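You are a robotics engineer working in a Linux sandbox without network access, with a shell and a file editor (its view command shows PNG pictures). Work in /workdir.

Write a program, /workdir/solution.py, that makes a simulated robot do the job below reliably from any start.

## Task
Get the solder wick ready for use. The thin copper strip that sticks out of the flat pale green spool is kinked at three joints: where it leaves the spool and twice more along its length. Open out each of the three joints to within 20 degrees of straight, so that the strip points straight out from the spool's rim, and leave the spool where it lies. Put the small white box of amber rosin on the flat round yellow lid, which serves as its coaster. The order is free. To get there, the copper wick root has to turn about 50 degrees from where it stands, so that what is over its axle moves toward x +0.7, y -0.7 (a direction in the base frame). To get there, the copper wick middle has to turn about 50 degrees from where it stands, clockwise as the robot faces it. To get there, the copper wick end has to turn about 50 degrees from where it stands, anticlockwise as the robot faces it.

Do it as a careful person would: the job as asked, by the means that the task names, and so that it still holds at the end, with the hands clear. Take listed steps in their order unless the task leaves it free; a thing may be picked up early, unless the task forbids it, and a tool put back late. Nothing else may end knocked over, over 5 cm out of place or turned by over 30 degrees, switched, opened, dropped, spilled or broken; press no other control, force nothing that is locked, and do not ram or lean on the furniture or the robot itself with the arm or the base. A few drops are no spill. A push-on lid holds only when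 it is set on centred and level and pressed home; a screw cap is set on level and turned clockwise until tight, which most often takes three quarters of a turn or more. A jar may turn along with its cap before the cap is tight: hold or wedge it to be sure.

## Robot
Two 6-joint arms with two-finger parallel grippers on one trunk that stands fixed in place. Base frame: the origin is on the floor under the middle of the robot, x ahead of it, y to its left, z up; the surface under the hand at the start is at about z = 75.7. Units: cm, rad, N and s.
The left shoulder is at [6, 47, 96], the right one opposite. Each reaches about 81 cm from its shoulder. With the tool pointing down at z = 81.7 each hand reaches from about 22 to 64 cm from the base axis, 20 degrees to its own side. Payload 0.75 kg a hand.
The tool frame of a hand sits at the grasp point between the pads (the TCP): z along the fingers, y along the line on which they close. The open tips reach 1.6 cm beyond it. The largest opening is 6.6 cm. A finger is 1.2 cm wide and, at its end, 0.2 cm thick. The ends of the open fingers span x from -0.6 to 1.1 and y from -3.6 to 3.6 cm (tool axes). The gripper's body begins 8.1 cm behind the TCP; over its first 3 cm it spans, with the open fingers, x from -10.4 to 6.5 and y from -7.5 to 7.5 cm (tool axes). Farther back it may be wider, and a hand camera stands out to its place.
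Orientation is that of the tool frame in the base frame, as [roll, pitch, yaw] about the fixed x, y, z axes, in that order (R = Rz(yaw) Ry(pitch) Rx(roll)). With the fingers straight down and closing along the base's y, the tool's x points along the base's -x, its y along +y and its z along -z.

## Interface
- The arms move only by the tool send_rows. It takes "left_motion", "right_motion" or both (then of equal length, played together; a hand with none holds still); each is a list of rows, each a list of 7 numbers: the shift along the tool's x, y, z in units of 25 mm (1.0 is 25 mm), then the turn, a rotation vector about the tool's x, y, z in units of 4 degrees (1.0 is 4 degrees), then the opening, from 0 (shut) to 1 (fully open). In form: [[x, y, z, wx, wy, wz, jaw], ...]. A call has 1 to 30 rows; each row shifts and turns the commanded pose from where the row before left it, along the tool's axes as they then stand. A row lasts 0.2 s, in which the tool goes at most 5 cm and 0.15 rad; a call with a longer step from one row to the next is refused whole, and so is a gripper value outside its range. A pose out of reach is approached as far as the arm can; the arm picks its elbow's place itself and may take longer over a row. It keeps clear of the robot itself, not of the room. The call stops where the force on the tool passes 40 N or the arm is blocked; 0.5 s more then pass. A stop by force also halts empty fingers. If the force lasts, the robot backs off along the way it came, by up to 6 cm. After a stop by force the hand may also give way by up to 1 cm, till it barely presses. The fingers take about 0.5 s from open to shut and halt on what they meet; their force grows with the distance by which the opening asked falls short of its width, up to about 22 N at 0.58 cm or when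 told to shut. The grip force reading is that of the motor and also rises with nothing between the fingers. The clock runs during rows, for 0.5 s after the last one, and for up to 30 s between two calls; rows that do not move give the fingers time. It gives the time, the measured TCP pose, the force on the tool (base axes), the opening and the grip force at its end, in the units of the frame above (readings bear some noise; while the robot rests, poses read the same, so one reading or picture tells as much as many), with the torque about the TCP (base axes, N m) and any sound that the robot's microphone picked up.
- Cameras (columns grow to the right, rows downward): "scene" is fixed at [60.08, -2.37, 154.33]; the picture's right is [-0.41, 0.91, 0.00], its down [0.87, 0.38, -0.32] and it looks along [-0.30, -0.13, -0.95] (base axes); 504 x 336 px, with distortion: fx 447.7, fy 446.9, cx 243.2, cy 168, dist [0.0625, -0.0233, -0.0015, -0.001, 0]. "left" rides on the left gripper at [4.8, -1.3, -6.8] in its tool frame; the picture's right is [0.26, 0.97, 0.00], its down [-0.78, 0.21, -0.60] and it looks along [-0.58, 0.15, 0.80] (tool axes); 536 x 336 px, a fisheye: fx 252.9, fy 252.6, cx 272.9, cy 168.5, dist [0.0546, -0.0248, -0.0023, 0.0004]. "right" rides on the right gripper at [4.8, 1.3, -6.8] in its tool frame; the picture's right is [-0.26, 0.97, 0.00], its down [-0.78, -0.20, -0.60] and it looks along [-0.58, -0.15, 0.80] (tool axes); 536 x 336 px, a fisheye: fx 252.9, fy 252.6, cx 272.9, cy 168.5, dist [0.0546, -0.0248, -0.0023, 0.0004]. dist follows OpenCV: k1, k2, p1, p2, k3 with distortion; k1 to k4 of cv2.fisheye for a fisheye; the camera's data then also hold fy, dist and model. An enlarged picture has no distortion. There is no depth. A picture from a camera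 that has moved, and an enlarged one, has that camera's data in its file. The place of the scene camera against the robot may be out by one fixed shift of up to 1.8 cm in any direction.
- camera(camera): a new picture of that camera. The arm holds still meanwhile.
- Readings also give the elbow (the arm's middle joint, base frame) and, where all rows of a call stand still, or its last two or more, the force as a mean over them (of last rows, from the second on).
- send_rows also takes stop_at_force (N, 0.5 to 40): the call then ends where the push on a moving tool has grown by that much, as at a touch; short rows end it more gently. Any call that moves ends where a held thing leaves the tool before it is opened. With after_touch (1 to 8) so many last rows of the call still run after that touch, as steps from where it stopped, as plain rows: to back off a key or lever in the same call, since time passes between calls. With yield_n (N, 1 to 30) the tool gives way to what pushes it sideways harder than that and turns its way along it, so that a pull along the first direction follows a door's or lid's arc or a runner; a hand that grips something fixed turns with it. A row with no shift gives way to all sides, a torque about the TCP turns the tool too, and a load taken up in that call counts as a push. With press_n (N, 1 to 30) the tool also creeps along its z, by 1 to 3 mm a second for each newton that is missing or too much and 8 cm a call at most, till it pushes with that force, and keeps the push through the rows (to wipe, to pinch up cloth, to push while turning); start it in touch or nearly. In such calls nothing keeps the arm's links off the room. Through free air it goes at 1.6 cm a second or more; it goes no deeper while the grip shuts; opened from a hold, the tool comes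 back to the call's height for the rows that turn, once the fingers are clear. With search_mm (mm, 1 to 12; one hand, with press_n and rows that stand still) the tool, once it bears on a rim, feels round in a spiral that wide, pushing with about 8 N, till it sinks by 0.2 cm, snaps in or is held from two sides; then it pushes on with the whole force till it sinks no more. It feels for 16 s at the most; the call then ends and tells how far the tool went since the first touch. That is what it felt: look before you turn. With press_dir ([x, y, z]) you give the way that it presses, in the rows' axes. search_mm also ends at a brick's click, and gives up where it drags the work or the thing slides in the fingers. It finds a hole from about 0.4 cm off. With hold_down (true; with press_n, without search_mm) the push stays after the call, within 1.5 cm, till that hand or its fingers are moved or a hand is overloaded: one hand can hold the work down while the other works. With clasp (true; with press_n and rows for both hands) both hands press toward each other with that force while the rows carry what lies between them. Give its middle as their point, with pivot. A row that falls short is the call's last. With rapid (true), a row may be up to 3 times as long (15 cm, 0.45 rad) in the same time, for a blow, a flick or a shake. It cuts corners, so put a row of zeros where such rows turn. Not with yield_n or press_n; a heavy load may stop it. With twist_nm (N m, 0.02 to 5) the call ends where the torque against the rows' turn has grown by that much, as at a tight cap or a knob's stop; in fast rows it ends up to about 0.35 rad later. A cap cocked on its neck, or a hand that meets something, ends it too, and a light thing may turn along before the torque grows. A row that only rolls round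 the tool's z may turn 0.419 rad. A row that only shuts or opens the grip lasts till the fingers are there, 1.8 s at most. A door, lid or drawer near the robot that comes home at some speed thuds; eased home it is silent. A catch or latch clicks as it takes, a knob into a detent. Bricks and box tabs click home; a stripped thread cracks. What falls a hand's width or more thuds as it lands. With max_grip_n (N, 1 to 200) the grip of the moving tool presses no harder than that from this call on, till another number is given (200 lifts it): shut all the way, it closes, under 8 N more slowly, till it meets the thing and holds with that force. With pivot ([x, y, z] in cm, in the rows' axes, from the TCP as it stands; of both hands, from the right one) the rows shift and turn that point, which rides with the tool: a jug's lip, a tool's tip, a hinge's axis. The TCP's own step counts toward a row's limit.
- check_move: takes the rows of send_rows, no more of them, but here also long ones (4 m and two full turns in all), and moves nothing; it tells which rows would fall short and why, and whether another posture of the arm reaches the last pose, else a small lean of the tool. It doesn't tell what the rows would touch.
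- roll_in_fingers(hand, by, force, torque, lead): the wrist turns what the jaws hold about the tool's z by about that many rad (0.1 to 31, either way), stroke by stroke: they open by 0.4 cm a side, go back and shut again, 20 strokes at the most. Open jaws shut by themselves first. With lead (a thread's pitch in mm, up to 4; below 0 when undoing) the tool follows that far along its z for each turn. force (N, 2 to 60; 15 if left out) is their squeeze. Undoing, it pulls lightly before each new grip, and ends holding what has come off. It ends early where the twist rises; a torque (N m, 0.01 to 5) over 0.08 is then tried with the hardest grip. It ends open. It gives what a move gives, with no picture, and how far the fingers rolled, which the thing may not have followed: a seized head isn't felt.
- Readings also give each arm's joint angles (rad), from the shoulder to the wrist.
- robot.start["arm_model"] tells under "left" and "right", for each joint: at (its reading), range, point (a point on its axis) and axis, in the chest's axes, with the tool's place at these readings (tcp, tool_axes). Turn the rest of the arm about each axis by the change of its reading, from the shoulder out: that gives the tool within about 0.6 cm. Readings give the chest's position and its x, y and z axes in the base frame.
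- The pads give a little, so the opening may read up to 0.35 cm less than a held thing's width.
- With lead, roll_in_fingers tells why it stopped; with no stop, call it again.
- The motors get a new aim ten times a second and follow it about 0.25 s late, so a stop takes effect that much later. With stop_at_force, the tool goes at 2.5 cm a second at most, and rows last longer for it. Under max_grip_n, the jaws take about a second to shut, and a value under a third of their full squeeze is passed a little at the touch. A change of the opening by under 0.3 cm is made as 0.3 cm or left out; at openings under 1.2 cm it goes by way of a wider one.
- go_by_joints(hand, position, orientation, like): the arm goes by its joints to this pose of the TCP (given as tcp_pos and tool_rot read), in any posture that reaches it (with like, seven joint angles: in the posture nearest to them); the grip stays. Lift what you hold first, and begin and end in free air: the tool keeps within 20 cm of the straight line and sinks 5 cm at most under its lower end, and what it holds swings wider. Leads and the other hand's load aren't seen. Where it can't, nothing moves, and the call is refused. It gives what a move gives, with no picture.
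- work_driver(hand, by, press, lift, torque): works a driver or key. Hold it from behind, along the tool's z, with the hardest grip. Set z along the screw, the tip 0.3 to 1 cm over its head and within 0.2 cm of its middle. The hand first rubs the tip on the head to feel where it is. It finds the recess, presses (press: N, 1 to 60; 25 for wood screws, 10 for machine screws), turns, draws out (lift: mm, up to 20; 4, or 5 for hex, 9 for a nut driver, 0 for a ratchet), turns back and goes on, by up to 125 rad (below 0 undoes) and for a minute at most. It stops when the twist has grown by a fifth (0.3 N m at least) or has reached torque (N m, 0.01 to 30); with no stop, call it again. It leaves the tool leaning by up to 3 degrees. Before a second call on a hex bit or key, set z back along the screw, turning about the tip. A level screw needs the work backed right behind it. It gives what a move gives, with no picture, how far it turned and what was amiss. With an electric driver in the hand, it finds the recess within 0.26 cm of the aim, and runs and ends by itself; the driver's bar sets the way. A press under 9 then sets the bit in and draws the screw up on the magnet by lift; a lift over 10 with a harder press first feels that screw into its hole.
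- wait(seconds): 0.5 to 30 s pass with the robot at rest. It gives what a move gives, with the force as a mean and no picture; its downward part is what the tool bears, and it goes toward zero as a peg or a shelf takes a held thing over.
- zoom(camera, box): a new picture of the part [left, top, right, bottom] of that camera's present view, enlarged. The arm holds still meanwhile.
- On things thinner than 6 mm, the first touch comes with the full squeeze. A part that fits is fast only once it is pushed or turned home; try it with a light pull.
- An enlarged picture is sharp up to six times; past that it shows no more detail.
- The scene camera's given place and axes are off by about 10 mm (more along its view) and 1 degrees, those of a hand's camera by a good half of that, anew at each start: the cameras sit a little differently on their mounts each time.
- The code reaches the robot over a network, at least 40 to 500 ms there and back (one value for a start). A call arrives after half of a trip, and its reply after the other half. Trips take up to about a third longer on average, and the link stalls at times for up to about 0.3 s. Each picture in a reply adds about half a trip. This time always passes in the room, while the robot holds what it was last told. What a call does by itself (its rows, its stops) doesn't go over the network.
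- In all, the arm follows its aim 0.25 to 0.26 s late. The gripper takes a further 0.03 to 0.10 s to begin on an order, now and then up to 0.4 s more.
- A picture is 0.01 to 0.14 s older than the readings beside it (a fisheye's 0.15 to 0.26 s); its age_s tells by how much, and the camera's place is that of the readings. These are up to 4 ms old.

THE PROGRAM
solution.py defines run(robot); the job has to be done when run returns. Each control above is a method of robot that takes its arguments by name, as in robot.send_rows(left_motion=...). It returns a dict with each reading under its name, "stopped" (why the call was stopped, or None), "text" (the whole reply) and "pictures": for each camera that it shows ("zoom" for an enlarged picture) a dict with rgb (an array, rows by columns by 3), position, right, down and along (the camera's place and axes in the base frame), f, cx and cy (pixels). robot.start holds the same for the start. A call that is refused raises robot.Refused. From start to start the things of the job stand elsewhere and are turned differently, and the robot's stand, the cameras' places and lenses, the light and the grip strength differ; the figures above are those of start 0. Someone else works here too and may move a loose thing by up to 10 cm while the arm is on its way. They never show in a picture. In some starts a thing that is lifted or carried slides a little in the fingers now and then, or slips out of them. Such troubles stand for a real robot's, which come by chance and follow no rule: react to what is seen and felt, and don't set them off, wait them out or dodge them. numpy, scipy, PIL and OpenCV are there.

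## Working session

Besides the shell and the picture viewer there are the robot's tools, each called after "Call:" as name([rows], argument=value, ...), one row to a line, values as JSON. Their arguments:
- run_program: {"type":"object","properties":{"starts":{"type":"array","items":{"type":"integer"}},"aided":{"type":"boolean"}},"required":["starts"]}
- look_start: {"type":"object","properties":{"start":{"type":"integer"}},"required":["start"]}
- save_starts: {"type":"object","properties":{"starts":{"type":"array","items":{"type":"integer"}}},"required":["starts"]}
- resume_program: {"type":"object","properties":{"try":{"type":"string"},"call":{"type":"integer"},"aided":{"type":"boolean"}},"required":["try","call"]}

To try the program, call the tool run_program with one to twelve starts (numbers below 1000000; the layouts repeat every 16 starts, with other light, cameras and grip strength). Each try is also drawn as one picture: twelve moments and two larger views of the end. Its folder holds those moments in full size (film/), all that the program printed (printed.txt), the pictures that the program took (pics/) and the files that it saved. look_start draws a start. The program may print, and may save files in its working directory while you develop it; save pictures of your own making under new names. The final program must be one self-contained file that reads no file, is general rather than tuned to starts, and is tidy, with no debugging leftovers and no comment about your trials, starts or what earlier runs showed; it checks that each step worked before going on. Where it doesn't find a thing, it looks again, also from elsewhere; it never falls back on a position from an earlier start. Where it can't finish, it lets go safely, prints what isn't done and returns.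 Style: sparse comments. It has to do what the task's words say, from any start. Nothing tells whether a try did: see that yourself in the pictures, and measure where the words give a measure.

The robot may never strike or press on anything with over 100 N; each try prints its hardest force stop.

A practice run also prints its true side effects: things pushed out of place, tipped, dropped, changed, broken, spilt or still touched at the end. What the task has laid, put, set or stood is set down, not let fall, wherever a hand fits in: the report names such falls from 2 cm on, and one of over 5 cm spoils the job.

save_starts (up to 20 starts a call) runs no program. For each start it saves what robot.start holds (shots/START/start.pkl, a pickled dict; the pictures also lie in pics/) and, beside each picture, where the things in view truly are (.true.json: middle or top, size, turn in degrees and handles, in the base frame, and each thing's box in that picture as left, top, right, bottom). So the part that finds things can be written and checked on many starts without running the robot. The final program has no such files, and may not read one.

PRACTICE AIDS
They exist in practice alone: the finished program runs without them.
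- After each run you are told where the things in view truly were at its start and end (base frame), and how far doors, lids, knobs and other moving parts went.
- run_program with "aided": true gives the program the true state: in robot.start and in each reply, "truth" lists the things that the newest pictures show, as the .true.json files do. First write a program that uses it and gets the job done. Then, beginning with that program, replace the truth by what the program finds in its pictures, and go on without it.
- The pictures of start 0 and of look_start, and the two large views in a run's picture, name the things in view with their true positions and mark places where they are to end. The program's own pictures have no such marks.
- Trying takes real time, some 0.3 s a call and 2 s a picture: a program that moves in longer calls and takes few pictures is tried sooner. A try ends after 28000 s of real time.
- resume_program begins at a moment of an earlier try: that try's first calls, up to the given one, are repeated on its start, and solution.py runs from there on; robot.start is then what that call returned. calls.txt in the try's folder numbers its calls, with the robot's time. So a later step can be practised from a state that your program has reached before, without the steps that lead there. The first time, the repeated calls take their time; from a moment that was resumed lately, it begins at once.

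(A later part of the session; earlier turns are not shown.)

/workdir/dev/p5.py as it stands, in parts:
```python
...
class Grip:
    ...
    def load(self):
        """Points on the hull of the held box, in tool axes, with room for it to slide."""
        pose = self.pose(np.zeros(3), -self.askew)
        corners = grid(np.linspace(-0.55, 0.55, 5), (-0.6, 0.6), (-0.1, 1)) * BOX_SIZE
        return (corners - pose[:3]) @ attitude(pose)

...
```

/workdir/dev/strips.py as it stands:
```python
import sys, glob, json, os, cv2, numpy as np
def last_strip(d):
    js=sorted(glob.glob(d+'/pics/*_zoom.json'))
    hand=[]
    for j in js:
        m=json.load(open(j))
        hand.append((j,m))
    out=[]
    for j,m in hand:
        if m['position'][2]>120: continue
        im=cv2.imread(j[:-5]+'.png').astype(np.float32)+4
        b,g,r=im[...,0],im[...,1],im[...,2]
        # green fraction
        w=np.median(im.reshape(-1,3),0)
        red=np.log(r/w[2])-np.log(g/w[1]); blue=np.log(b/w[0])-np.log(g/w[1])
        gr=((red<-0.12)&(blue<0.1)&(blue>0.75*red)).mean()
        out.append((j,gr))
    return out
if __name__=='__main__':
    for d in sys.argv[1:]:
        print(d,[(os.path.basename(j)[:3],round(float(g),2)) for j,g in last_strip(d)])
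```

View /tmp/m.png

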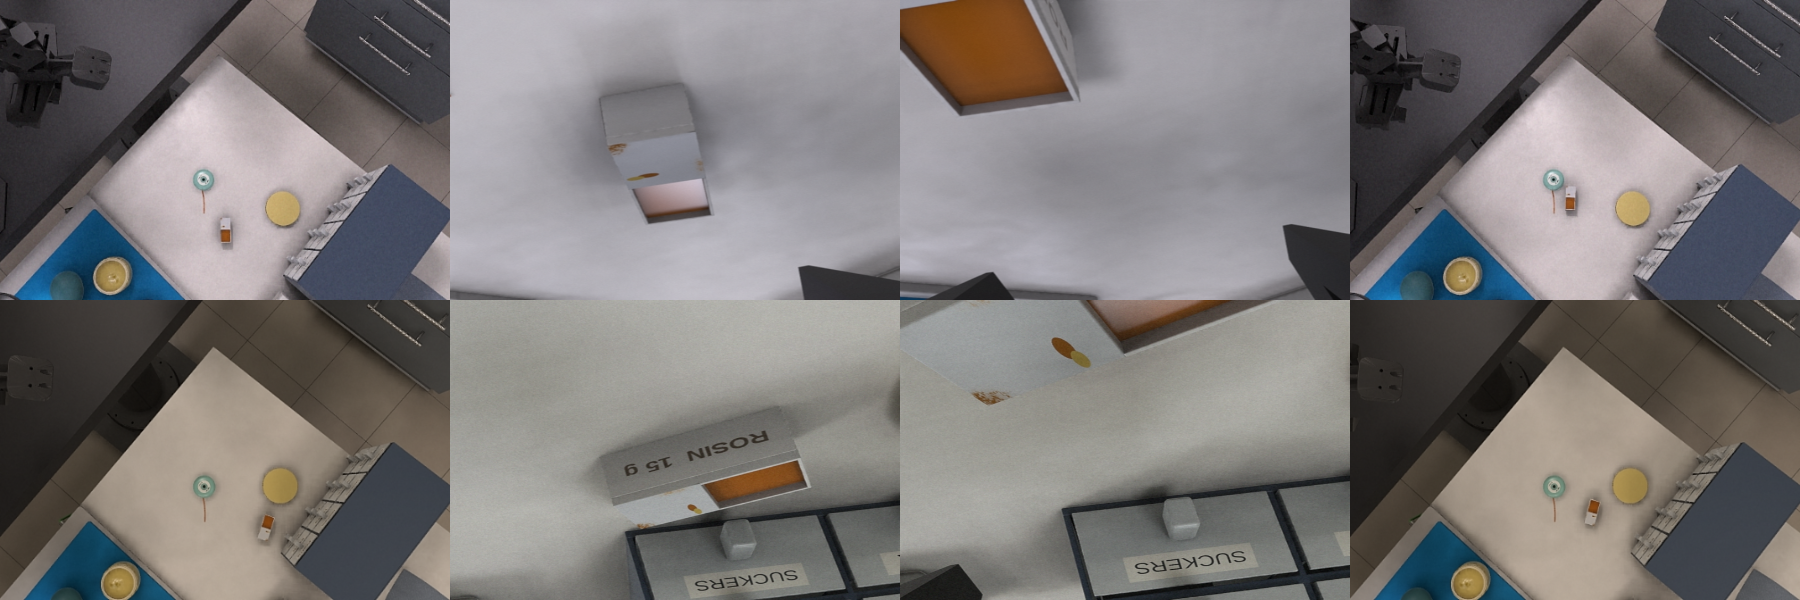

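Call:
run_program(starts=[176,177,178,179,180,181,182,183,184,185,186,187])

```text
start 176: the program ran to its end; ended at 257 s after 203 calls; force stops 0; side effects: none; picture: runs/033_start176/film.png
truly, at the start (base frame, cm): copper wick middle middle [44.4, -14.2, 76.5], turned to -50.0 degrees (shut -60.0, open 60.0); rosin box middle [59.2, -17.9, 76.1], turned 27.0 degrees; flux tub lid middle [54.0, -0.6, 75.4], turned -90.0 degrees; flux paste tub middle [42.0, -37.5, 77.8], turned 105.0 degrees; microscope head middle [36.2, -50.0, 104.8], slid to -0.0 (shut -2.0, open 2.0); dust blower middle [36.8, -44.6, 78.8]; battery cell pack middle [53.0, -39.3, 78.2], turned -90.0 degrees; microscope cord middle [58.3, -41.9, 85.1]; heat tape roll middle [51.9, -39.5, 77.0], turned -90.0 degrees; focus knob middle [46.1, -57.6, 96.5], turned to -0.2 degrees (shut -300.0, open 300.0); grey chip middle [39.6, -54.2, 76.1], turned -94.0 degrees; solder wick spool middle [42.0, -11.0, 75.4], turned -90.0 degrees; green chip middle [40.8, -55.6, 76.1], turned -94.0 degrees; solder paste jar middle [36.6, -58.0, 77.5], turned 10.0 degrees; paste jar lid middle [43.5, -58.1, 76.4], turned -90.0 degrees; glue tube middle [47.2, -61.5, 77.2], turned 174.0 degrees
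truly, at the end (base frame, cm): rosin box middle [54.1, -0.4, 77.0], turned 35.0 degrees; flux tub lid middle [54.2, -0.4, 75.4], turned -90.0 degrees; solder wick spool middle [41.4, -11.7, 75.4], turned -88.0 degrees; microscope head middle [36.2, -50.0, 104.8], slid to -0.0 (shut -2.0, open 2.0); dust blower middle [36.8, -44.6, 78.8]; flux paste tub middle [42.0, -37.5, 77.8], turned 105.0 degrees
truly, parts that move: copper wick middle turns from -60 (shut) to 60 (open) degrees: -50 at the start, -51.6 to 12.1 on the way, 9 at the end; microscope head slides from -20 (shut) to 20 (open) mm: -0 at the start, -0 to -0 on the way, -0 at the end; focus knob turns from -300 (shut) to 300 (open) degrees: -0.2 at the start, -0.2 to -0.2 on the way, -0.2 at the end; speakers drawer slides from 0 (shut) to 95 (open) mm: 0 at the start, 0 to 0 on the way, 0 at the end; cameras drawer slides from 0 (shut) to 95 (open) mm: 0 at the start, 0 to 0 on the way, 0 at the end; motors drawer slides from 0 (shut) to 95 (open) mm: 0 at the start, 0 to 0 on the way, 0 at the end; shields drawer slides from 0 (shut) to 95 (open) mm: 0 at the start, 0 to 0 on the way, 0 at the end; chips drawer slides from 0 (shut) to 95 (open) mm: 0 at the start, 0 to 0 on the way, 0 at the end
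Looking again: the right camera lost the box
The strip is straight and the box stands on the lid.

start 177: the program ran to its end; ended at 216 s after 158 calls; force stops 0; side effects: none; picture: runs/033_start177/film.png
truly, at the start (base frame, cm): copper wick root middle [48.5, -8.3, 75.9], turned to 49.9 degrees (shut -60.0, open 60.0); copper wick end middle [50.3, -10.2, 77.2], turned to 50.0 degrees (shut -60.0, open 60.0); rosin box middle [55.8, -6.5, 76.1], turned 11.0 degrees; flux tub lid middle [55.5, 0.0, 75.4], turned -90.0 degrees; flux paste tub middle [45.8, -32.8, 77.8], turned -25.0 degrees; dust blower middle [41.8, -39.7, 78.8]; solder wick spool middle [47.0, -6.0, 75.4], turned -90.0 degrees; microscope head middle [41.2, -45.0, 104.8], slid to -0.0 (shut -2.0, open 2.0); battery cell pack middle [58.0, -34.4, 78.2], turned -90.0 degrees; heat tape roll middle [56.9, -34.5, 77.0], turned -90.0 degrees; microscope cord middle [63.3, -36.9, 85.1]; cameras drawer middle [69.8, 13.0, 86.1], slid to 0.0 (shut 0.0, open 9.5); speakers drawer middle [69.8, 6.3, 86.1], slid to 0.0 (shut 0.0, open 9.5); motors drawer middle [69.8, -0.4, 86.1], slid to 0.0 (shut 0.0, open 9.5); chips drawer middle [69.8, 13.0, 81.4], slid to 0.0 (shut 0.0, open 9.5); shields drawer middle [69.8, 6.3, 81.4], slid to 0.0 (shut 0.0, open 9.5)
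truly, at the end (base frame, cm): copper wick root middle [48.8, -8.5, 75.2], turned to -7.3 degrees (shut -60.0, open 60.0); copper wick end middle [51.1, -10.9, 75.0], turned to 2.2 degrees (shut -60.0, open 60.0); rosin box middle [55.7, 0.1, 77.0], turned 39.0 degrees; flux tub lid middle [55.7, 0.1, 75.4], turned -90.0 degrees; zoom knob middle [37.2, -47.3, 99.7], turned to 0.0 degrees (shut 0.0, open 270.0); microscope head middle [41.2, -45.0, 104.8], slid to -0.0 (shut -2.0, open 2.0); ring light thumbscrew middle [38.8, -49.3, 97.1], turned to -0.0 degrees (shut 0.0, open 360.0); dust blower middle [41.8, -39.7, 78.8]; flux paste tub middle [45.8, -32.8, 77.8], turned -25.0 degrees; ring light switch middle [47.9, -41.2, 102.3], turned to 44.0 degrees (shut 0.0, open 44.0); solder wick spool middle [47.1, -6.1, 75.4], turned -89.0 degrees
truly, parts that move: copper wick root turns from -60 (shut) to 60 (open) degrees: 49.9 at the start, -9.7 to 49.9 on the way, -7.3 at the end; copper wick end turns from -60 (shut) to 60 (open) degrees: 50 at the start, 2.2 to 50 on the way, 2.2 at the end; microscope head slides from -20 (shut) to 20 (open) mm: -0 at the start, -0 to -0 on the way, -0 at the end; cameras drawer slides from 0 (shut) to 95 (open) mm: 0 at the start, 0 to 0 on the way, 0 at the end; speakers drawer slides from 0 (shut) to 95 (open) mm: 0 at the start, 0 to 0 on the way, 0 at the end; motors drawer slides from 0 (shut) to 95 (open) mm: 0 at the start, 0 to 0 on the way, 0 at the end; chips drawer slides from 0 (shut) to 95 (open) mm: 0 at the start, 0 to 0 on the way, 0 at the end; shields drawer slides from 0 (shut) to 95 (open) mm: 0 at the start, 0 to 0 on the way, 0 at the end
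The strip is straight and the box stands on the lid.

start 178: the program ran to its end; ended at 260 s after 171 calls; force stops 0; side effects: none; picture: runs/033_start178/film.png
truly, at the start (base frame, cm): rosin box middle [60.0, 5.8, 76.1], turned -143.0 degrees; flux tub lid middle [59.0, 14.4, 75.4], turned -90.0 degrees; microscope head middle [41.2, -35.0, 104.8], slid to -0.0 (shut -2.0, open 2.0); zoom knob middle [37.2, -37.3, 99.7], turned to 0.0 degrees (shut 0.0, open 270.0); flux paste tub middle [44.6, -20.2, 77.8], turned -153.0 degrees; solder wick spool middle [47.0, 4.0, 75.4], turned -90.0 degrees; dust blower middle [41.8, -29.6, 78.8]; battery cell pack middle [58.0, -24.3, 78.2], turned -90.0 degrees; heat tape roll middle [56.9, -24.5, 77.0], turned -90.0 degrees; microscope cord middle [63.3, -26.9, 85.1]; grey chip middle [44.6, -39.2, 76.1], turned -94.0 degrees; solder paste jar middle [41.6, -43.0, 77.5], turned 10.0 degrees; motors drawer middle [73.3, 14.1, 86.1], slid to 0.0 (shut 0.0, open 9.5); speakers drawer middle [73.3, 20.8, 86.1], slid to 0.0 (shut 0.0, open 9.5); ports drawer middle [73.3, 7.4, 86.1], slid to 0.0 (shut 0.0, open 9.5); paste jar lid middle [48.5, -43.1, 76.4], turned -90.0 degrees
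truly, at the end (base frame, cm): rosin box middle [59.1, 14.2, 77.0], turned -89.0 degrees; flux tub lid middle [59.1, 14.2, 75.4], turned -90.0 degrees; zoom knob middle [37.2, -37.3, 99.7], turned to 0.0 degrees (shut 0.0, open 270.0); microscope head middle [41.2, -35.0, 104.8], slid to -0.0 (shut -2.0, open 2.0); dust blower middle [41.8, -29.6, 78.8]; flux paste tub middle [44.6, -20.2, 77.8], turned -153.0 degrees; soldering iron middle [32.1, -49.5, 76.4], turned 180.0 degrees; solder wick spool middle [46.5, 4.4, 75.4], turned -89.0 degrees; solder paste jar middle [41.6, -43.0, 77.5], turned 10.0 degrees; grey chip middle [44.6, -39.2, 76.1], turned -94.0 degrees
truly, parts that move: microscope head slides from -20 (shut) to 20 (open) mm: -0 at the start, -0 to -0 on the way, -0 at the end; zoom knob turns from 0 (shut) to 270 (open) degrees: 0 at the start, 0 to 0 on the way, 0 at the end; motors drawer slides from 0 (shut) to 95 (open) mm: 0 at the start, 0 to 0 on the way, 0 at the end; speakers drawer slides from 0 (shut) to 95 (open) mm: 0 at the start, 0 to 0 on the way, 0 at the end; ports drawer slides from 0 (shut) to 95 (open) mm: 0 at the start, 0 to 0 on the way, 0 at the end; copper wick root turns from -60 (shut) to 60 (open) degrees: 49.9 at the start, -10.1 to 49.9 on the way, -7.4 at the end; copper wick middle turns from -60 (shut) to 60 (open) degrees: -50 at the start, -53.3 to 10.8 on the way, 5.3 at the end; copper wick end turns from -60 (shut) to 60 (open) degrees: 50 at the start, 1.9 to 50 on the way, 1.9 at the end
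Looking again: the left camera lost the box
The strip is straight and the box stands on the lid.

start 179: the program ran to its end; ended at 912 s after 532 calls; force stops 0; side effects: none; picture: runs/033_start179/film.png
truly, at the start (base frame, cm): rosin box middle [40.9, -5.8, 76.1], turned -147.0 degrees; flux tub lid middle [54.1, 5.0, 75.4], turned -90.0 degrees; ring light switch middle [47.9, -36.2, 102.3], turned to 44.0 degrees (shut 0.0, open 44.0); microscope head middle [41.2, -40.0, 104.8], slid to -0.0 (shut -2.0, open 2.0); zoom knob middle [37.2, -42.3, 99.7], turned to 0.0 degrees (shut 0.0, open 270.0); flux paste tub middle [45.4, -25.1, 77.8], turned -159.0 degrees; ring light thumbscrew middle [38.8, -44.3, 97.1], turned to -0.0 degrees (shut 0.0, open 360.0); dust blower middle [41.8, -34.7, 78.8]; battery cell pack middle [58.0, -29.4, 78.2], turned -90.0 degrees; solder wick spool middle [47.0, -1.0, 75.4], turned -90.0 degrees; heat tape roll middle [56.9, -29.5, 77.0], turned -90.0 degrees; focus knob middle [51.1, -47.6, 96.5], turned to -0.2 degrees (shut -300.0, open 300.0); microscope cord middle [63.3, -31.9, 85.1]; grey chip middle [44.6, -44.2, 76.1], turned -94.0 degrees; green chip middle [45.8, -45.6, 76.1], turned -94.0 degrees; solder paste jar middle [41.6, -48.0, 77.5], turned 10.0 degrees
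truly, at the end (base frame, cm): rosin box middle [54.2, 5.0, 77.0], turned -112.0 degrees; flux tub lid middle [54.3, 4.9, 75.4], turned -90.0 degrees; zoom knob middle [37.2, -42.3, 99.7], turned to 0.0 degrees (shut 0.0, open 270.0); microscope head middle [41.2, -40.0, 104.8], slid to -0.0 (shut -2.0, open 2.0); ring light thumbscrew middle [38.8, -44.3, 97.1], turned to -0.0 degrees (shut 0.0, open 360.0); dust blower middle [41.8, -34.7, 78.8]; flux paste tub middle [45.4, -25.1, 77.8], turned -159.0 degrees
truly, parts that move: ring light switch turns from 0 (shut) to 44 (open) degrees: 44 at the start, 44 to 44 on the way, 44 at the end; microscope head slides from -20 (shut) to 20 (open) mm: -0 at the start, -0 to -0 on the way, -0 at the end; zoom knob turns from 0 (shut) to 270 (open) degrees: 0 at the start, 0 to 0 on the way, 0 at the end; ring light thumbscrew turns from 0 (shut) to 360 (open) degrees: -0 at the start, -0 to -0 on the way, -0 at the end; focus knob turns from -300 (shut) to 300 (open) degrees: -0.2 at the start, -0.2 to -0.2 on the way, -0.2 at the end; speakers drawer slides from 0 (shut) to 95 (open) mm: 0 at the start, 0 to 0 on the way, 0 at the end; motors drawer slides from 0 (shut) to 95 (open) mm: 0 at the start, 0 to 0 on the way, 0 at the end; cameras drawer slides from 0 (shut) to 95 (open) mm: 0 at the start, 0 to 0 on the way, 0 at the end
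Looking again: the left camera lost the box
Looking again: the lid is no longer where it was
Looking again: the lid is no longer where it was
Looking again: the lid is no longer where it was
Looking again: the lid is no longer where it was
The strip is straight and the box stands on the lid.

start 180: the program ran to its end; ended at 293 s after 180 calls; force stops 0; side effects: none; picture: runs/033_start180/film.png
truly, at the start (base frame, cm): copper wick root middle [38.5, -13.3, 75.9], turned to 49.9 degrees (shut -60.0, open 60.0); copper wick middle middle [39.4, -14.2, 76.5], turned to -50.0 degrees (shut -60.0, open 60.0); copper wick end middle [40.3, -15.2, 77.2], turned to 50.0 degrees (shut -60.0, open 60.0); rosin box middle [47.1, -16.3, 76.1], turned -48.0 degrees; flux tub lid middle [53.3, -5.0, 75.4], turned -90.0 degrees; microscope cord middle [53.3, -42.0, 85.1]; microscope head middle [31.2, -50.0, 104.8], slid to -0.01 (shut -2.0, open 2.0); battery cell pack middle [48.0, -39.4, 78.2], turned -90.0 degrees; solder wick spool middle [37.0, -11.0, 75.4], turned -90.0 degrees; heat tape roll middle [46.9, -39.5, 77.0], turned -90.0 degrees; flux paste tub middle [36.1, -37.2, 77.8], turned 71.0 degrees; dust blower middle [31.8, -44.7, 78.8]; microscope plug middle [67.5, -32.5, 79.2], turned -90.0 degrees; speakers drawer middle [67.6, 1.3, 86.1], slid to 0.0 (shut 0.0, open 9.5); grey chip middle [34.6, -54.2, 76.1], turned -94.0 degrees; cameras drawer middle [67.6, 8.0, 86.1], slid to 0.0 (shut 0.0, open 9.5)
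truly, at the end (base frame, cm): copper wick root middle [38.4, -13.7, 75.2], turned to -8.8 degrees (shut -60.0, open 60.0); copper wick middle middle [39.5, -14.9, 75.1], turned to 8.0 degrees (shut -60.0, open 60.0); copper wick end middle [40.5, -16.2, 75.0], turned to 0.7 degrees (shut -60.0, open 60.0); rosin box middle [53.6, -5.0, 77.0], turned 2.0 degrees; flux tub lid middle [53.4, -5.1, 75.4], turned -90.0 degrees; solder wick spool middle [36.8, -11.3, 75.4], turned -91.0 degrees; flux paste tub middle [36.1, -37.2, 77.8], turned 71.0 degrees; microscope head middle [31.2, -50.0, 104.8], slid to -0.01 (shut -2.0, open 2.0); dust blower middle [31.8, -44.7, 78.8]; ring light switch middle [37.9, -46.2, 102.2], turned to 44.0 degrees (shut 0.0, open 44.0)
truly, parts that move: copper wick root turns from -60 (shut) to 60 (open) degrees: 49.9 at the start, -9.4 to 49.9 on the way, -8.8 at the end; copper wick middle turns from -60 (shut) to 60 (open) degrees: -50 at the start, -51.1 to 10.1 on the way, 8 at the end; copper wick end turns from -60 (shut) to 60 (open) degrees: 50 at the start, 0.7 to 50 on the way, 0.7 at the end; microscope head slides from -20 (shut) to 20 (open) mm: -0.1 at the start, -0.1 to -0.1 on the way, -0.1 at the end; speakers drawer slides from 0 (shut) to 95 (open) mm: 0 at the start, 0 to 0 on the way, 0 at the end; cameras drawer slides from 0 (shut) to 95 (open) mm: 0 at the start, 0 to 0 on the way, 0 at the end; ports drawer slides from 0 (shut) to 95 (open) mm: 0 at the start, 0 to 0 on the way, 0 at the end; ring light switch turns from 0 (shut) to 44 (open) degrees: 44 at the start, 44 to 44 on the way, 44 at the end
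Looking again: the box is no longer where it was
Looking again: the box is no longer where it was
The strip is straight and the box stands on the lid.

start 181: the program ran to its end; ended at 216 s after 183 calls; force stops 0; side effects: none; picture: runs/033_start181/film.png
truly, at the start (base frame, cm): rosin box middle [57.7, -20.1, 76.1], turned 74.0 degrees; flux tub lid middle [56.0, -5.0, 75.4], turned -90.0 degrees; microscope head middle [41.2, -50.0, 104.8], slid to -0.0 (shut -2.0, open 2.0); zoom knob middle [37.2, -52.3, 99.7], turned to 0.0 degrees (shut 0.0, open 270.0); dust blower middle [41.8, -44.7, 78.8]; flux paste tub middle [46.9, -36.4, 77.8], turned 164.0 degrees; battery cell pack middle [58.0, -39.4, 78.2], turned -90.0 degrees; heat tape roll middle [56.9, -39.5, 77.0], turned -90.0 degrees; microscope cord middle [63.3, -41.9, 85.1]; grey chip middle [44.6, -54.2, 76.1], turned -94.0 degrees; solder paste jar middle [41.6, -58.0, 77.5], turned 10.0 degrees; green chip middle [45.8, -55.6, 76.1], turned -94.0 degrees; solder wick spool middle [47.0, -11.0, 75.4], turned -90.0 degrees; paste jar lid middle [48.5, -58.1, 76.4], turned -90.0 degrees; glue tube middle [52.2, -61.5, 77.2], turned 174.0 degrees; soldering iron middle [32.1, -64.5, 76.4], turned 180.0 degrees
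truly, at the end (base frame, cm): rosin box middle [56.3, -5.0, 77.0], turned 101.0 degrees; flux tub lid middle [56.1, -5.0, 75.4], turned -90.0 degrees; zoom knob middle [37.2, -52.3, 99.7], turned to 0.0 degrees (shut 0.0, open 270.0); solder wick spool middle [46.9, -11.6, 75.4], turned -93.0 degrees; microscope head middle [41.2, -50.0, 104.8], slid to -0.0 (shut -2.0, open 2.0); dust blower middle [41.8, -44.7, 78.8]; flux paste tub middle [46.9, -36.4, 77.8], turned 164.0 degrees; ring light thumbscrew middle [38.8, -54.3, 97.1], turned to -0.0 degrees (shut 0.0, open 360.0)
truly, parts that move: microscope head slides from -20 (shut) to 20 (open) mm: -0 at the start, -0 to -0 on the way, -0 at the end; zoom knob turns from 0 (shut) to 270 (open) degrees: 0 at the start, 0 to 0 on the way, 0 at the end; speakers drawer slides from 0 (shut) to 95 (open) mm: 0 at the start, 0 to 0 on the way, 0 at the end; copper wick root turns from -60 (shut) to 60 (open) degrees: 49.9 at the start, -9.7 to 49.9 on the way, -8.5 at the end; copper wick middle turns from -60 (shut) to 60 (open) degrees: -50 at the start, -56.2 to 10.7 on the way, 7.5 at the end; copper wick end turns from -60 (shut) to 60 (open) degrees: 50 at the start, 0.7 to 50 on the way, 0.7 at the end; motors drawer slides from 0 (shut) to 95 (open) mm: 0 at the start, 0 to 0 on the way, 0 at the end; ports drawer slides from 0 (shut) to 95 (open) mm: 0 at the start, 0 to 0 on the way, 0 at the end
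The strip is straight and the box stands on the lid.

start 182: the program ran to its end; ended at 303 s after 200 calls; force stops 0; side effects: none; picture: runs/033_start182/film.png
truly, at the start (base frame, cm): copper wick root middle [43.5, -8.3, 75.9], turned to 49.9 degrees (shut -60.0, open 60.0); rosin box middle [49.6, -9.1, 76.1], turned -59.0 degrees; flux tub lid middle [54.0, 4.2, 75.4], turned -90.0 degrees; ring light switch middle [42.9, -41.2, 102.3], turned to 44.0 degrees (shut 0.0, open 44.0); flux paste tub middle [40.6, -31.9, 77.8], turned -145.0 degrees; microscope head middle [36.2, -45.0, 104.8], slid to -0.0 (shut -2.0, open 2.0); dust blower middle [36.8, -39.7, 78.8]; ring light thumbscrew middle [33.8, -49.3, 97.1], turned to -0.0 degrees (shut 0.0, open 360.0); solder wick spool middle [42.0, -6.0, 75.4], turned -90.0 degrees; battery cell pack middle [53.0, -34.3, 78.2], turned -90.0 degrees; heat tape roll middle [51.9, -34.5, 77.0], turned -90.0 degrees; microscope cord middle [58.3, -36.9, 85.1]; grey chip middle [39.6, -49.2, 76.1], turned -94.0 degrees; green chip middle [40.8, -50.6, 76.1], turned -94.0 degrees; solder paste jar middle [36.6, -53.0, 77.5], turned 10.0 degrees; motors drawer middle [68.3, 3.8, 86.1], slid to 0.0 (shut 0.0, open 9.5)
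truly, at the end (base frame, cm): copper wick root middle [43.6, -8.7, 75.2], turned to -9.6 degrees (shut -60.0, open 60.0); rosin box middle [53.9, 4.1, 77.0], turned -26.0 degrees; flux tub lid middle [54.0, 4.3, 75.4], turned -90.0 degrees; microscope head middle [36.2, -45.0, 104.8], slid to -0.0 (shut -2.0, open 2.0); flux paste tub middle [40.6, -31.9, 77.8], turned -145.0 degrees; dust blower middle [36.8, -39.7, 78.8]; ring light switch middle [42.9, -41.2, 102.3], turned to 44.0 degrees (shut 0.0, open 44.0); solder wick spool middle [41.9, -6.3, 75.4], turned -89.0 degrees
truly, parts that move: copper wick root turns from -60 (shut) to 60 (open) degrees: 49.9 at the start, -9.9 to 50.5 on the way, -9.6 at the end; ring light switch turns from 0 (shut) to 44 (open) degrees: 44 at the start, 44 to 44 on the way, 44 at the end; microscope head slides from -20 (shut) to 20 (open) mm: -0 at the start, -0 to -0 on the way, -0 at the end; ring light thumbscrew turns from 0 (shut) to 360 (open) degrees: -0 at the start, -0 to -0 on the way, -0 at the end; motors drawer slides from 0 (shut) to 95 (open) mm: 0 at the start, 0 to 0 on the way, 0 at the end; speakers drawer slides from 0 (shut) to 95 (open) mm: 0 at the start, 0 to 0 on the way, 0 at the end; ports drawer slides from 0 (shut) to 95 (open) mm: 0 at the start, 0 to 0 on the way, 0 at the end; trays drawer slides from 0 (shut) to 95 (open) mm: 0 at the start, 0 to 0 on the way, 0 at the end
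The strip is straight and the box stands on the lid.

start 183: the program ran to its end; ended at 206 s after 170 calls; force stops 0; side effects: none; picture: runs/033_start183/film.png
truly, at the start (base frame, cm): rosin box middle [53.2, -21.9, 76.1], turned 33.0 degrees; flux tub lid middle [50.9, 0.0, 75.4], turned -90.0 degrees; ring light switch middle [42.9, -41.2, 102.3], turned to 44.0 degrees (shut 0.0, open 44.0); microscope head middle [36.2, -45.0, 104.8], slid to -0.0 (shut -2.0, open 2.0); zoom knob middle [32.2, -47.3, 99.7], turned to 0.0 degrees (shut 0.0, open 270.0); flux paste tub middle [41.5, -30.7, 77.8], turned -74.0 degrees; solder wick spool middle [42.0, -6.0, 75.4], turned -90.0 degrees; dust blower middle [36.8, -39.7, 78.8]; microscope cord middle [58.3, -36.9, 85.1]; battery cell pack middle [53.0, -34.3, 78.2], turned -90.0 degrees; heat tape roll middle [51.9, -34.5, 77.0], turned -90.0 degrees; speakers drawer middle [65.2, 6.3, 86.1], slid to 0.0 (shut 0.0, open 9.5); motors drawer middle [65.2, -0.4, 86.1], slid to 0.0 (shut 0.0, open 9.5); cameras drawer middle [65.2, 13.0, 86.1], slid to 0.0 (shut 0.0, open 9.5); shields drawer middle [65.2, 6.3, 81.4], slid to 0.0 (shut 0.0, open 9.5); ports drawer middle [65.2, -7.1, 86.1], slid to 0.0 (shut 0.0, open 9.5)
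truly, at the end (base frame, cm): rosin box middle [50.8, 0.2, 77.0], turned 100.0 degrees; flux tub lid middle [50.8, 0.0, 75.4], turned -90.0 degrees; microscope head middle [36.2, -45.0, 104.8], slid to -0.0 (shut -2.0, open 2.0); dust blower middle [36.8, -39.7, 78.8]; flux paste tub middle [41.5, -30.7, 77.8], turned -74.0 degrees; ring light switch middle [42.9, -41.2, 102.3], turned to 44.0 degrees (shut 0.0, open 44.0); solder wick spool middle [41.5, -6.6, 75.4], turned -89.0 degrees
truly, parts that move: ring light switch turns from 0 (shut) to 44 (open) degrees: 44 at the start, 44 to 44 on the way, 44 at the end; microscope head slides from -20 (shut) to 20 (open) mm: -0 at the start, -0 to -0 on the way, -0 at the end; zoom knob turns from 0 (shut) to 270 (open) degrees: 0 at the start, 0 to 0 on the way, 0 at the end; speakers drawer slides from 0 (shut) to 95 (open) mm: 0 at the start, 0 to 0 on the way, 0 at the end; motors drawer slides from 0 (shut) to 95 (open) mm: 0 at the start, 0 to 0 on the way, 0 at the end; cameras drawer slides from 0 (shut) to 95 (open) mm: 0 at the start, 0 to 0 on the way, 0 at the end; shields drawer slides from 0 (shut) to 95 (open) mm: 0 at the start, 0 to 0 on the way, 0 at the end; ports drawer slides from 0 (shut) to 95 (open) mm: 0 at the start, 0 to 0 on the way, 0 at the end
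The strip is straight and the box stands on the lid.

start 184: the program ran to its end; ended at 212 s after 148 calls; force stops 0; side effects: none; picture: runs/033_start184/film.png
truly, at the start (base frame, cm): rosin box middle [56.8, -9.5, 76.1], turned 110.0 degrees; flux tub lid middle [54.0, -1.1, 75.4], turned -90.0 degrees; ring light switch middle [42.9, -46.2, 102.3], turned to 44.0 degrees (shut 0.0, open 44.0); flux paste tub middle [41.3, -35.0, 77.8], turned -57.0 degrees; microscope head middle [36.2, -50.0, 104.8], slid to -0.0 (shut -2.0, open 2.0); dust blower middle [36.8, -44.7, 78.8]; battery cell pack middle [53.0, -39.3, 78.2], turned -90.0 degrees; microscope cord middle [58.3, -41.9, 85.1]; heat tape roll middle [51.9, -39.5, 77.0], turned -90.0 degrees; solder wick spool middle [42.0, -11.0, 75.4], turned -90.0 degrees; focus knob middle [46.1, -57.6, 96.5], turned to -0.2 degrees (shut -300.0, open 300.0); grey chip middle [39.6, -54.2, 76.1], turned -94.0 degrees; green chip middle [40.8, -55.6, 76.1], turned -94.0 degrees; ports drawer middle [68.3, -8.2, 86.1], slid to 0.0 (shut 0.0, open 9.5); solder paste jar middle [36.6, -58.0, 77.5], turned 10.0 degrees; microscope plug middle [72.5, -32.5, 79.2], turned -90.0 degrees
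truly, at the end (base frame, cm): rosin box middle [54.0, -0.9, 77.0], turned 115.0 degrees; flux tub lid middle [54.1, -0.9, 75.4], turned -90.0 degrees; solder wick spool middle [42.3, -10.7, 75.4], turned -88.0 degrees; flux paste tub middle [41.3, -35.0, 77.8], turned -57.0 degrees; microscope head middle [36.2, -50.0, 104.8], slid to -0.0 (shut -2.0, open 2.0); dust blower middle [36.8, -44.7, 78.8]
truly, parts that move: ring light switch turns from 0 (shut) to 44 (open) degrees: 44 at the start, 44 to 44 on the way, 44 at the end; microscope head slides from -20 (shut) to 20 (open) mm: -0 at the start, -0 to -0 on the way, -0 at the end; focus knob turns from -300 (shut) to 300 (open) degrees: -0.2 at the start, -0.2 to -0.2 on the way, -0.2 at the end; ports drawer slides from 0 (shut) to 95 (open) mm: 0 at the start, 0 to 0 on the way, 0 at the end; speakers drawer slides from 0 (shut) to 95 (open) mm: 0 at the start, 0 to 0 on the way, 0 at the end; motors drawer slides from 0 (shut) to 95 (open) mm: 0 at the start, 0 to 0 on the way, 0 at the end; cameras drawer slides from 0 (shut) to 95 (open) mm: 0 at the start, 0 to 0 on the way, 0 at the end; shields drawer slides from 0 (shut) to 95 (open) mm: 0 at the start, 0 to 0 on the way, 0 at the end
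The strip is straight and the box stands on the lid.

start 185: the program ran to its end; ended at 200 s after 154 calls; force stops 0; side effects: none; picture: runs/033_start185/film.png
truly, at the start (base frame, cm): rosin box middle [49.7, 2.0, 76.1], turned -106.0 degrees; flux tub lid middle [51.0, 10.0, 75.4], turned -90.0 degrees; ring light switch middle [42.9, -31.2, 102.3], turned to 44.0 degrees (shut 0.0, open 44.0); microscope head middle [36.2, -35.0, 104.8], slid to -0.0 (shut -2.0, open 2.0); flux paste tub middle [36.5, -20.2, 77.8], turned 138.0 degrees; zoom knob middle [32.2, -37.3, 99.7], turned to 0.0 degrees (shut 0.0, open 270.0); ring light thumbscrew middle [33.8, -39.3, 97.1], turned to -0.0 degrees (shut 0.0, open 360.0); solder wick spool middle [42.0, 4.0, 75.4], turned -90.0 degrees; dust blower middle [36.8, -29.7, 78.8]; battery cell pack middle [53.0, -24.3, 78.2], turned -90.0 degrees; heat tape roll middle [51.9, -24.5, 77.0], turned -90.0 degrees; microscope cord middle [58.3, -26.9, 85.1]; speakers drawer middle [65.3, 16.3, 86.1], slid to 0.0 (shut 0.0, open 9.5); motors drawer middle [65.3, 9.6, 86.1], slid to 0.0 (shut 0.0, open 9.5); cameras drawer middle [65.3, 23.0, 86.1], slid to 0.0 (shut 0.0, open 9.5); ports drawer middle [65.3, 2.9, 86.1], slid to 0.0 (shut 0.0, open 9.5)
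truly, at the end (base frame, cm): rosin box middle [51.0, 9.8, 77.0], turned -88.0 degrees; flux tub lid middle [51.0, 9.9, 75.4], turned -90.0 degrees; microscope head middle [36.2, -35.0, 104.8], slid to -0.0 (shut -2.0, open 2.0); flux paste tub middle [36.5, -20.2, 77.8], turned 138.0 degrees; dust blower middle [36.8, -29.7, 78.8]; ring light switch middle [42.9, -31.2, 102.3], turned to 44.0 degrees (shut 0.0, open 44.0); solder wick spool middle [41.6, 4.5, 75.4], turned -90.0 degrees; solder paste jar middle [36.6, -43.0, 77.5], turned 10.0 degrees; grey chip middle [39.6, -39.2, 76.1], turned -94.0 degrees; soldering iron middle [27.1, -49.5, 76.4], turned 180.0 degrees; green chip middle [40.8, -40.6, 76.1], turned -94.0 degrees
truly, parts that move: ring light switch turns from 0 (shut) to 44 (open) degrees: 44 at the start, 44 to 44 on the way, 44 at the end; microscope head slides from -20 (shut) to 20 (open) mm: -0 at the start, -0 to -0 on the way, -0 at the end; zoom knob turns from 0 (shut) to 270 (open) degrees: 0 at the start, 0 to 0 on the way, 0 at the end; ring light thumbscrew turns from 0 (shut) to 360 (open) degrees: -0 at the start, -0 to -0 on the way, -0 at the end; speakers drawer slides from 0 (shut) to 95 (open) mm: 0 at the start, 0 to 0 on the way, 0 at the end; motors drawer slides from 0 (shut) to 95 (open) mm: 0 at the start, 0 to 0 on the way, 0 at the end; cameras drawer slides from 0 (shut) to 95 (open) mm: 0 at the start, 0 to 0 on the way, 0 at the end; ports drawer slides from 0 (shut) to 95 (open) mm: 0 at the start, 0 to 0 on the way, 0 at the end
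The strip is straight and the box stands on the lid.

start 186: the program ran to its end; ended at 318 s after 232 calls; force stops 0; side effects: none; picture: runs/033_start186/film.png
truly, at the start (base frame, cm): rosin box middle [49.8, -20.0, 76.1], turned 146.0 degrees; flux tub lid middle [59.0, 3.4, 75.4], turned -90.0 degrees; ring light switch middle [47.9, -41.2, 102.3], turned to 44.0 degrees (shut 0.0, open 44.0); microscope head middle [41.2, -45.0, 104.8], slid to -0.0 (shut -2.0, open 2.0); zoom knob middle [37.2, -47.3, 99.7], turned to 0.0 degrees (shut 0.0, open 270.0); flux paste tub middle [42.3, -31.0, 77.8], turned 67.0 degrees; dust blower middle [41.8, -39.7, 78.8]; solder wick spool middle [47.0, -6.0, 75.4], turned -90.0 degrees; battery cell pack middle [58.0, -34.4, 78.2], turned -90.0 degrees; heat tape roll middle [56.9, -34.5, 77.0], turned -90.0 degrees; microscope cord middle [63.3, -36.9, 85.1]; speakers drawer middle [73.3, 9.7, 86.1], slid to 0.0 (shut 0.0, open 9.5); motors drawer middle [73.3, 3.0, 86.1], slid to 0.0 (shut 0.0, open 9.5); cameras drawer middle [73.3, 16.4, 86.1], slid to 0.0 (shut 0.0, open 9.5); solder paste jar middle [41.6, -53.0, 77.5], turned 10.0 degrees; ports drawer middle [73.3, -3.7, 86.1], slid to 0.0 (shut 0.0, open 9.5)
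truly, at the end (base frame, cm): rosin box middle [59.0, 3.1, 77.0], turned 145.0 degrees; flux tub lid middle [59.1, 3.3, 75.4], turned -90.0 degrees; zoom knob middle [37.2, -47.3, 99.7], turned to 0.0 degrees (shut 0.0, open 270.0); flux paste tub middle [42.3, -31.0, 77.8], turned 67.0 degrees; microscope head middle [41.2, -45.0, 104.8], slid to -0.0 (shut -2.0, open 2.0); ring light thumbscrew middle [38.8, -49.3, 97.1], turned to -0.0 degrees (shut 0.0, open 360.0); dust blower middle [41.8, -39.7, 78.8]; solder wick spool middle [47.0, -6.2, 75.4], turned -91.0 degrees
truly, parts that move: ring light switch turns from 0 (shut) to 44 (open) degrees: 44 at the start, 44 to 44 on the way, 44 at the end; microscope head slides from -20 (shut) to 20 (open) mm: -0 at the start, -0 to -0 on the way, -0 at the end; zoom knob turns from 0 (shut) to 270 (open) degrees: 0 at the start, 0 to 0 on the way, 0 at the end; speakers drawer slides from 0 (shut) to 95 (open) mm: 0 at the start, 0 to 0 on the way, 0 at the end; motors drawer slides from 0 (shut) to 95 (open) mm: 0 at the start, 0 to 0 on the way, 0 at the end; cameras drawer slides from 0 (shut) to 95 (open) mm: 0 at the start, 0 to 0 on the way, 0 at the end; ports drawer slides from 0 (shut) to 95 (open) mm: 0 at the start, 0 to 0 on the way, 0 at the end; copper wick root turns from -60 (shut) to 60 (open) degrees: 49.9 at the start, -10.8 to 49.9 on the way, -8.6 at the end
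The strip is straight and the box stands on the lid.

start 187: the program ran to its end; ended at 225 s after 159 calls; force stops 0; side effects: none; picture: runs/033_start187/film.png
truly, at the start (base frame, cm): copper wick root middle [43.5, -8.3, 75.9], turned to 49.9 degrees (shut -60.0, open 60.0); copper wick end middle [45.3, -10.2, 77.2], turned to 50.0 degrees (shut -60.0, open 60.0); rosin box middle [53.5, -9.7, 76.1], turned -71.0 degrees; flux tub lid middle [54.0, 3.5, 75.4], turned -90.0 degrees; microscope head middle [36.2, -45.0, 104.8], slid to -0.0 (shut -2.0, open 2.0); flux paste tub middle [42.6, -32.2, 77.8], turned -82.0 degrees; dust blower middle [36.8, -39.7, 78.8]; microscope cord middle [58.3, -36.9, 85.1]; battery cell pack middle [53.0, -34.3, 78.2], turned -90.0 degrees; heat tape roll middle [51.9, -34.5, 77.0], turned -90.0 degrees; solder wick spool middle [42.0, -6.0, 75.4], turned -90.0 degrees; speakers drawer middle [68.3, 9.8, 86.1], slid to 0.0 (shut 0.0, open 9.5); cameras drawer middle [68.3, 16.5, 86.1], slid to 0.0 (shut 0.0, open 9.5); grey chip middle [39.6, -49.2, 76.1], turned -94.0 degrees; motors drawer middle [68.3, 3.1, 86.1], slid to 0.0 (shut 0.0, open 9.5); shields drawer middle [68.3, 9.8, 81.4], slid to 0.0 (shut 0.0, open 9.5)
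truly, at the end (base frame, cm): copper wick root middle [43.6, -8.8, 75.2], turned to -9.3 degrees (shut -60.0, open 60.0); copper wick end middle [45.7, -11.3, 75.0], turned to 0.3 degrees (shut -60.0, open 60.0); rosin box middle [54.1, 3.5, 77.0], turned -42.0 degrees; flux tub lid middle [53.9, 3.3, 75.4], turned -89.0 degrees; microscope head middle [36.2, -45.0, 104.8], slid to -0.0 (shut -2.0, open 2.0); dust blower middle [36.8, -39.7, 78.8]; ring light switch middle [42.9, -41.2, 102.3], turned to 44.0 degrees (shut 0.0, open 44.0); flux paste tub middle [42.6, -32.2, 77.8], turned -82.0 degrees; solder wick spool middle [42.0, -6.3, 75.4], turned -93.0 degrees
truly, parts that move: copper wick root turns from -60 (shut) to 60 (open) degrees: 49.9 at the start, -9.6 to 50.6 on the way, -9.3 at the end; copper wick end turns from -60 (shut) to 60 (open) degrees: 50 at the start, 0.3 to 50 on the way, 0.3 at the end; microscope head slides from -20 (shut) to 20 (open) mm: -0 at the start, -0 to -0 on the way, -0 at the end; speakers drawer slides from 0 (shut) to 95 (open) mm: 0 at the start, 0 to 0 on the way, 0 at the end; cameras drawer slides from 0 (shut) to 95 (open) mm: 0 at the start, 0 to 0 on the way, 0 at the end; motors drawer slides from 0 (shut) to 95 (open) mm: 0 at the start, 0 to 0 on the way, 0 at the end; shields drawer slides from 0 (shut) to 95 (open) mm: 0 at the start, 0 to 0 on the way, 0 at the end; ring light switch turns from 0 (shut) to 44 (open) degrees: 44 at the start, 44 to 44 on the way, 44 at the end
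The strip is straight and the box stands on the lid.
```

```bash
cd /workdir; python3 dev/strips.py runs/033_start179; ls runs/033_start179/pics/*.png | xargs -n1 basename | tr '\n' ' '; python3 - <<'E'
import cv2,numpy as np,glob,json
d='runs/033_start179'
ims=[]
for p in sorted(glob.glob(d+'/pics/*.png')):
    n=int(p.split('/')[-1][:3])
    if n<95: continue
    m=json.load(open(p[:-4]+'.json'))
    if 'zoom' in p and m['position'][2]>120: continue
    im=cv2.resize(cv2.imread(p),(300,200)); cv2.putText(im,str(n),(5,20),0,0.6,(0,0,255),2); ims.append(im)
while len(ims)%6: ims.append(0*ims[0])
cv2.imwrite('/tmp/m.png',np.vstack([np.hstack(ims[i:i+6]) for i in range(0,len(ims),6)]))
E
```

```text
runs/033_start179 [('010', 0.0), ('012', 0.01), ('015', 0.01), ('016', 0.04), ('021', 0.05), ('027', 0.09), ('056', 0.09), ('083', 0.09), ('087', 0.1), ('112', 0.09), ('115', 0.1), ('124', 0.0), ('126', 0.0), ('127', 0.04), ('131', 0.0), ('136', 0.0), ('148', 0.0), ('153', 0.0), ('158', 0.0), ('189', 0.0), ('241', 0.0), ('247', 0.0), ('251', 0.0), ('281', 0.0), ('334', 0.0), ('339', 0.0), ('344', 0.0), ('372', 0.0), ('422', 0.0), ('427', 0.0), ('430', 0.0), ('462', 0.0), ('514', 0.0), ('519', 0.0), ('523', 0.0), ('554', 0.0)]
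000_left.png 000_right.png 000_scene.png 004_scene.png 005_zoom.png 006_zoom.png 007_zoom.png 010_zoom.png 012_zoom.png 015_zoom.png 016_zoom.png 021_zoom.png 027_zoom.png 056_zoom.png 083_zoom.png 087_zoom.png 112_zoom.png 115_zoom.png 118_scene.png 119_zoom.png 120_zoom.png 121_zoom.png 124_zoom.png 126_zoom.png 127_zoom.png 131_zoom.png 136_zoom.png 142_scene.png 143_zoom.png 144_zoom.png 145_zoom.png 148_zoom.png 153_zoom.png 158_zoom.png 189_zoom.png 236_scene.png 237_zoom.png 238_zoom.png 239_zoom.png 241_zoom.png 247_zoom.png 251_zoom.png 281_zoom.png 329_scene.png 330_zoom.png 331_zoom.png 332_zoom.png 334_zoom.png 339_zoom.png 344_zoom.png 372_zoom.png 417_scene.png 418_zoom.png 419_zoom.png 420_zoom.png 422_zoom.png 427_zoom.png 430_zoom.png 462_zoom.png 509_scene.png 510_zoom.png 511_zoom.png 512_zoom.png 514_zoom.png 519_zoom.png 523_zoom.png 554_zoom.png 580_scene.png 581_zoom.png 582_zoom.png 583_zoom.png 
```

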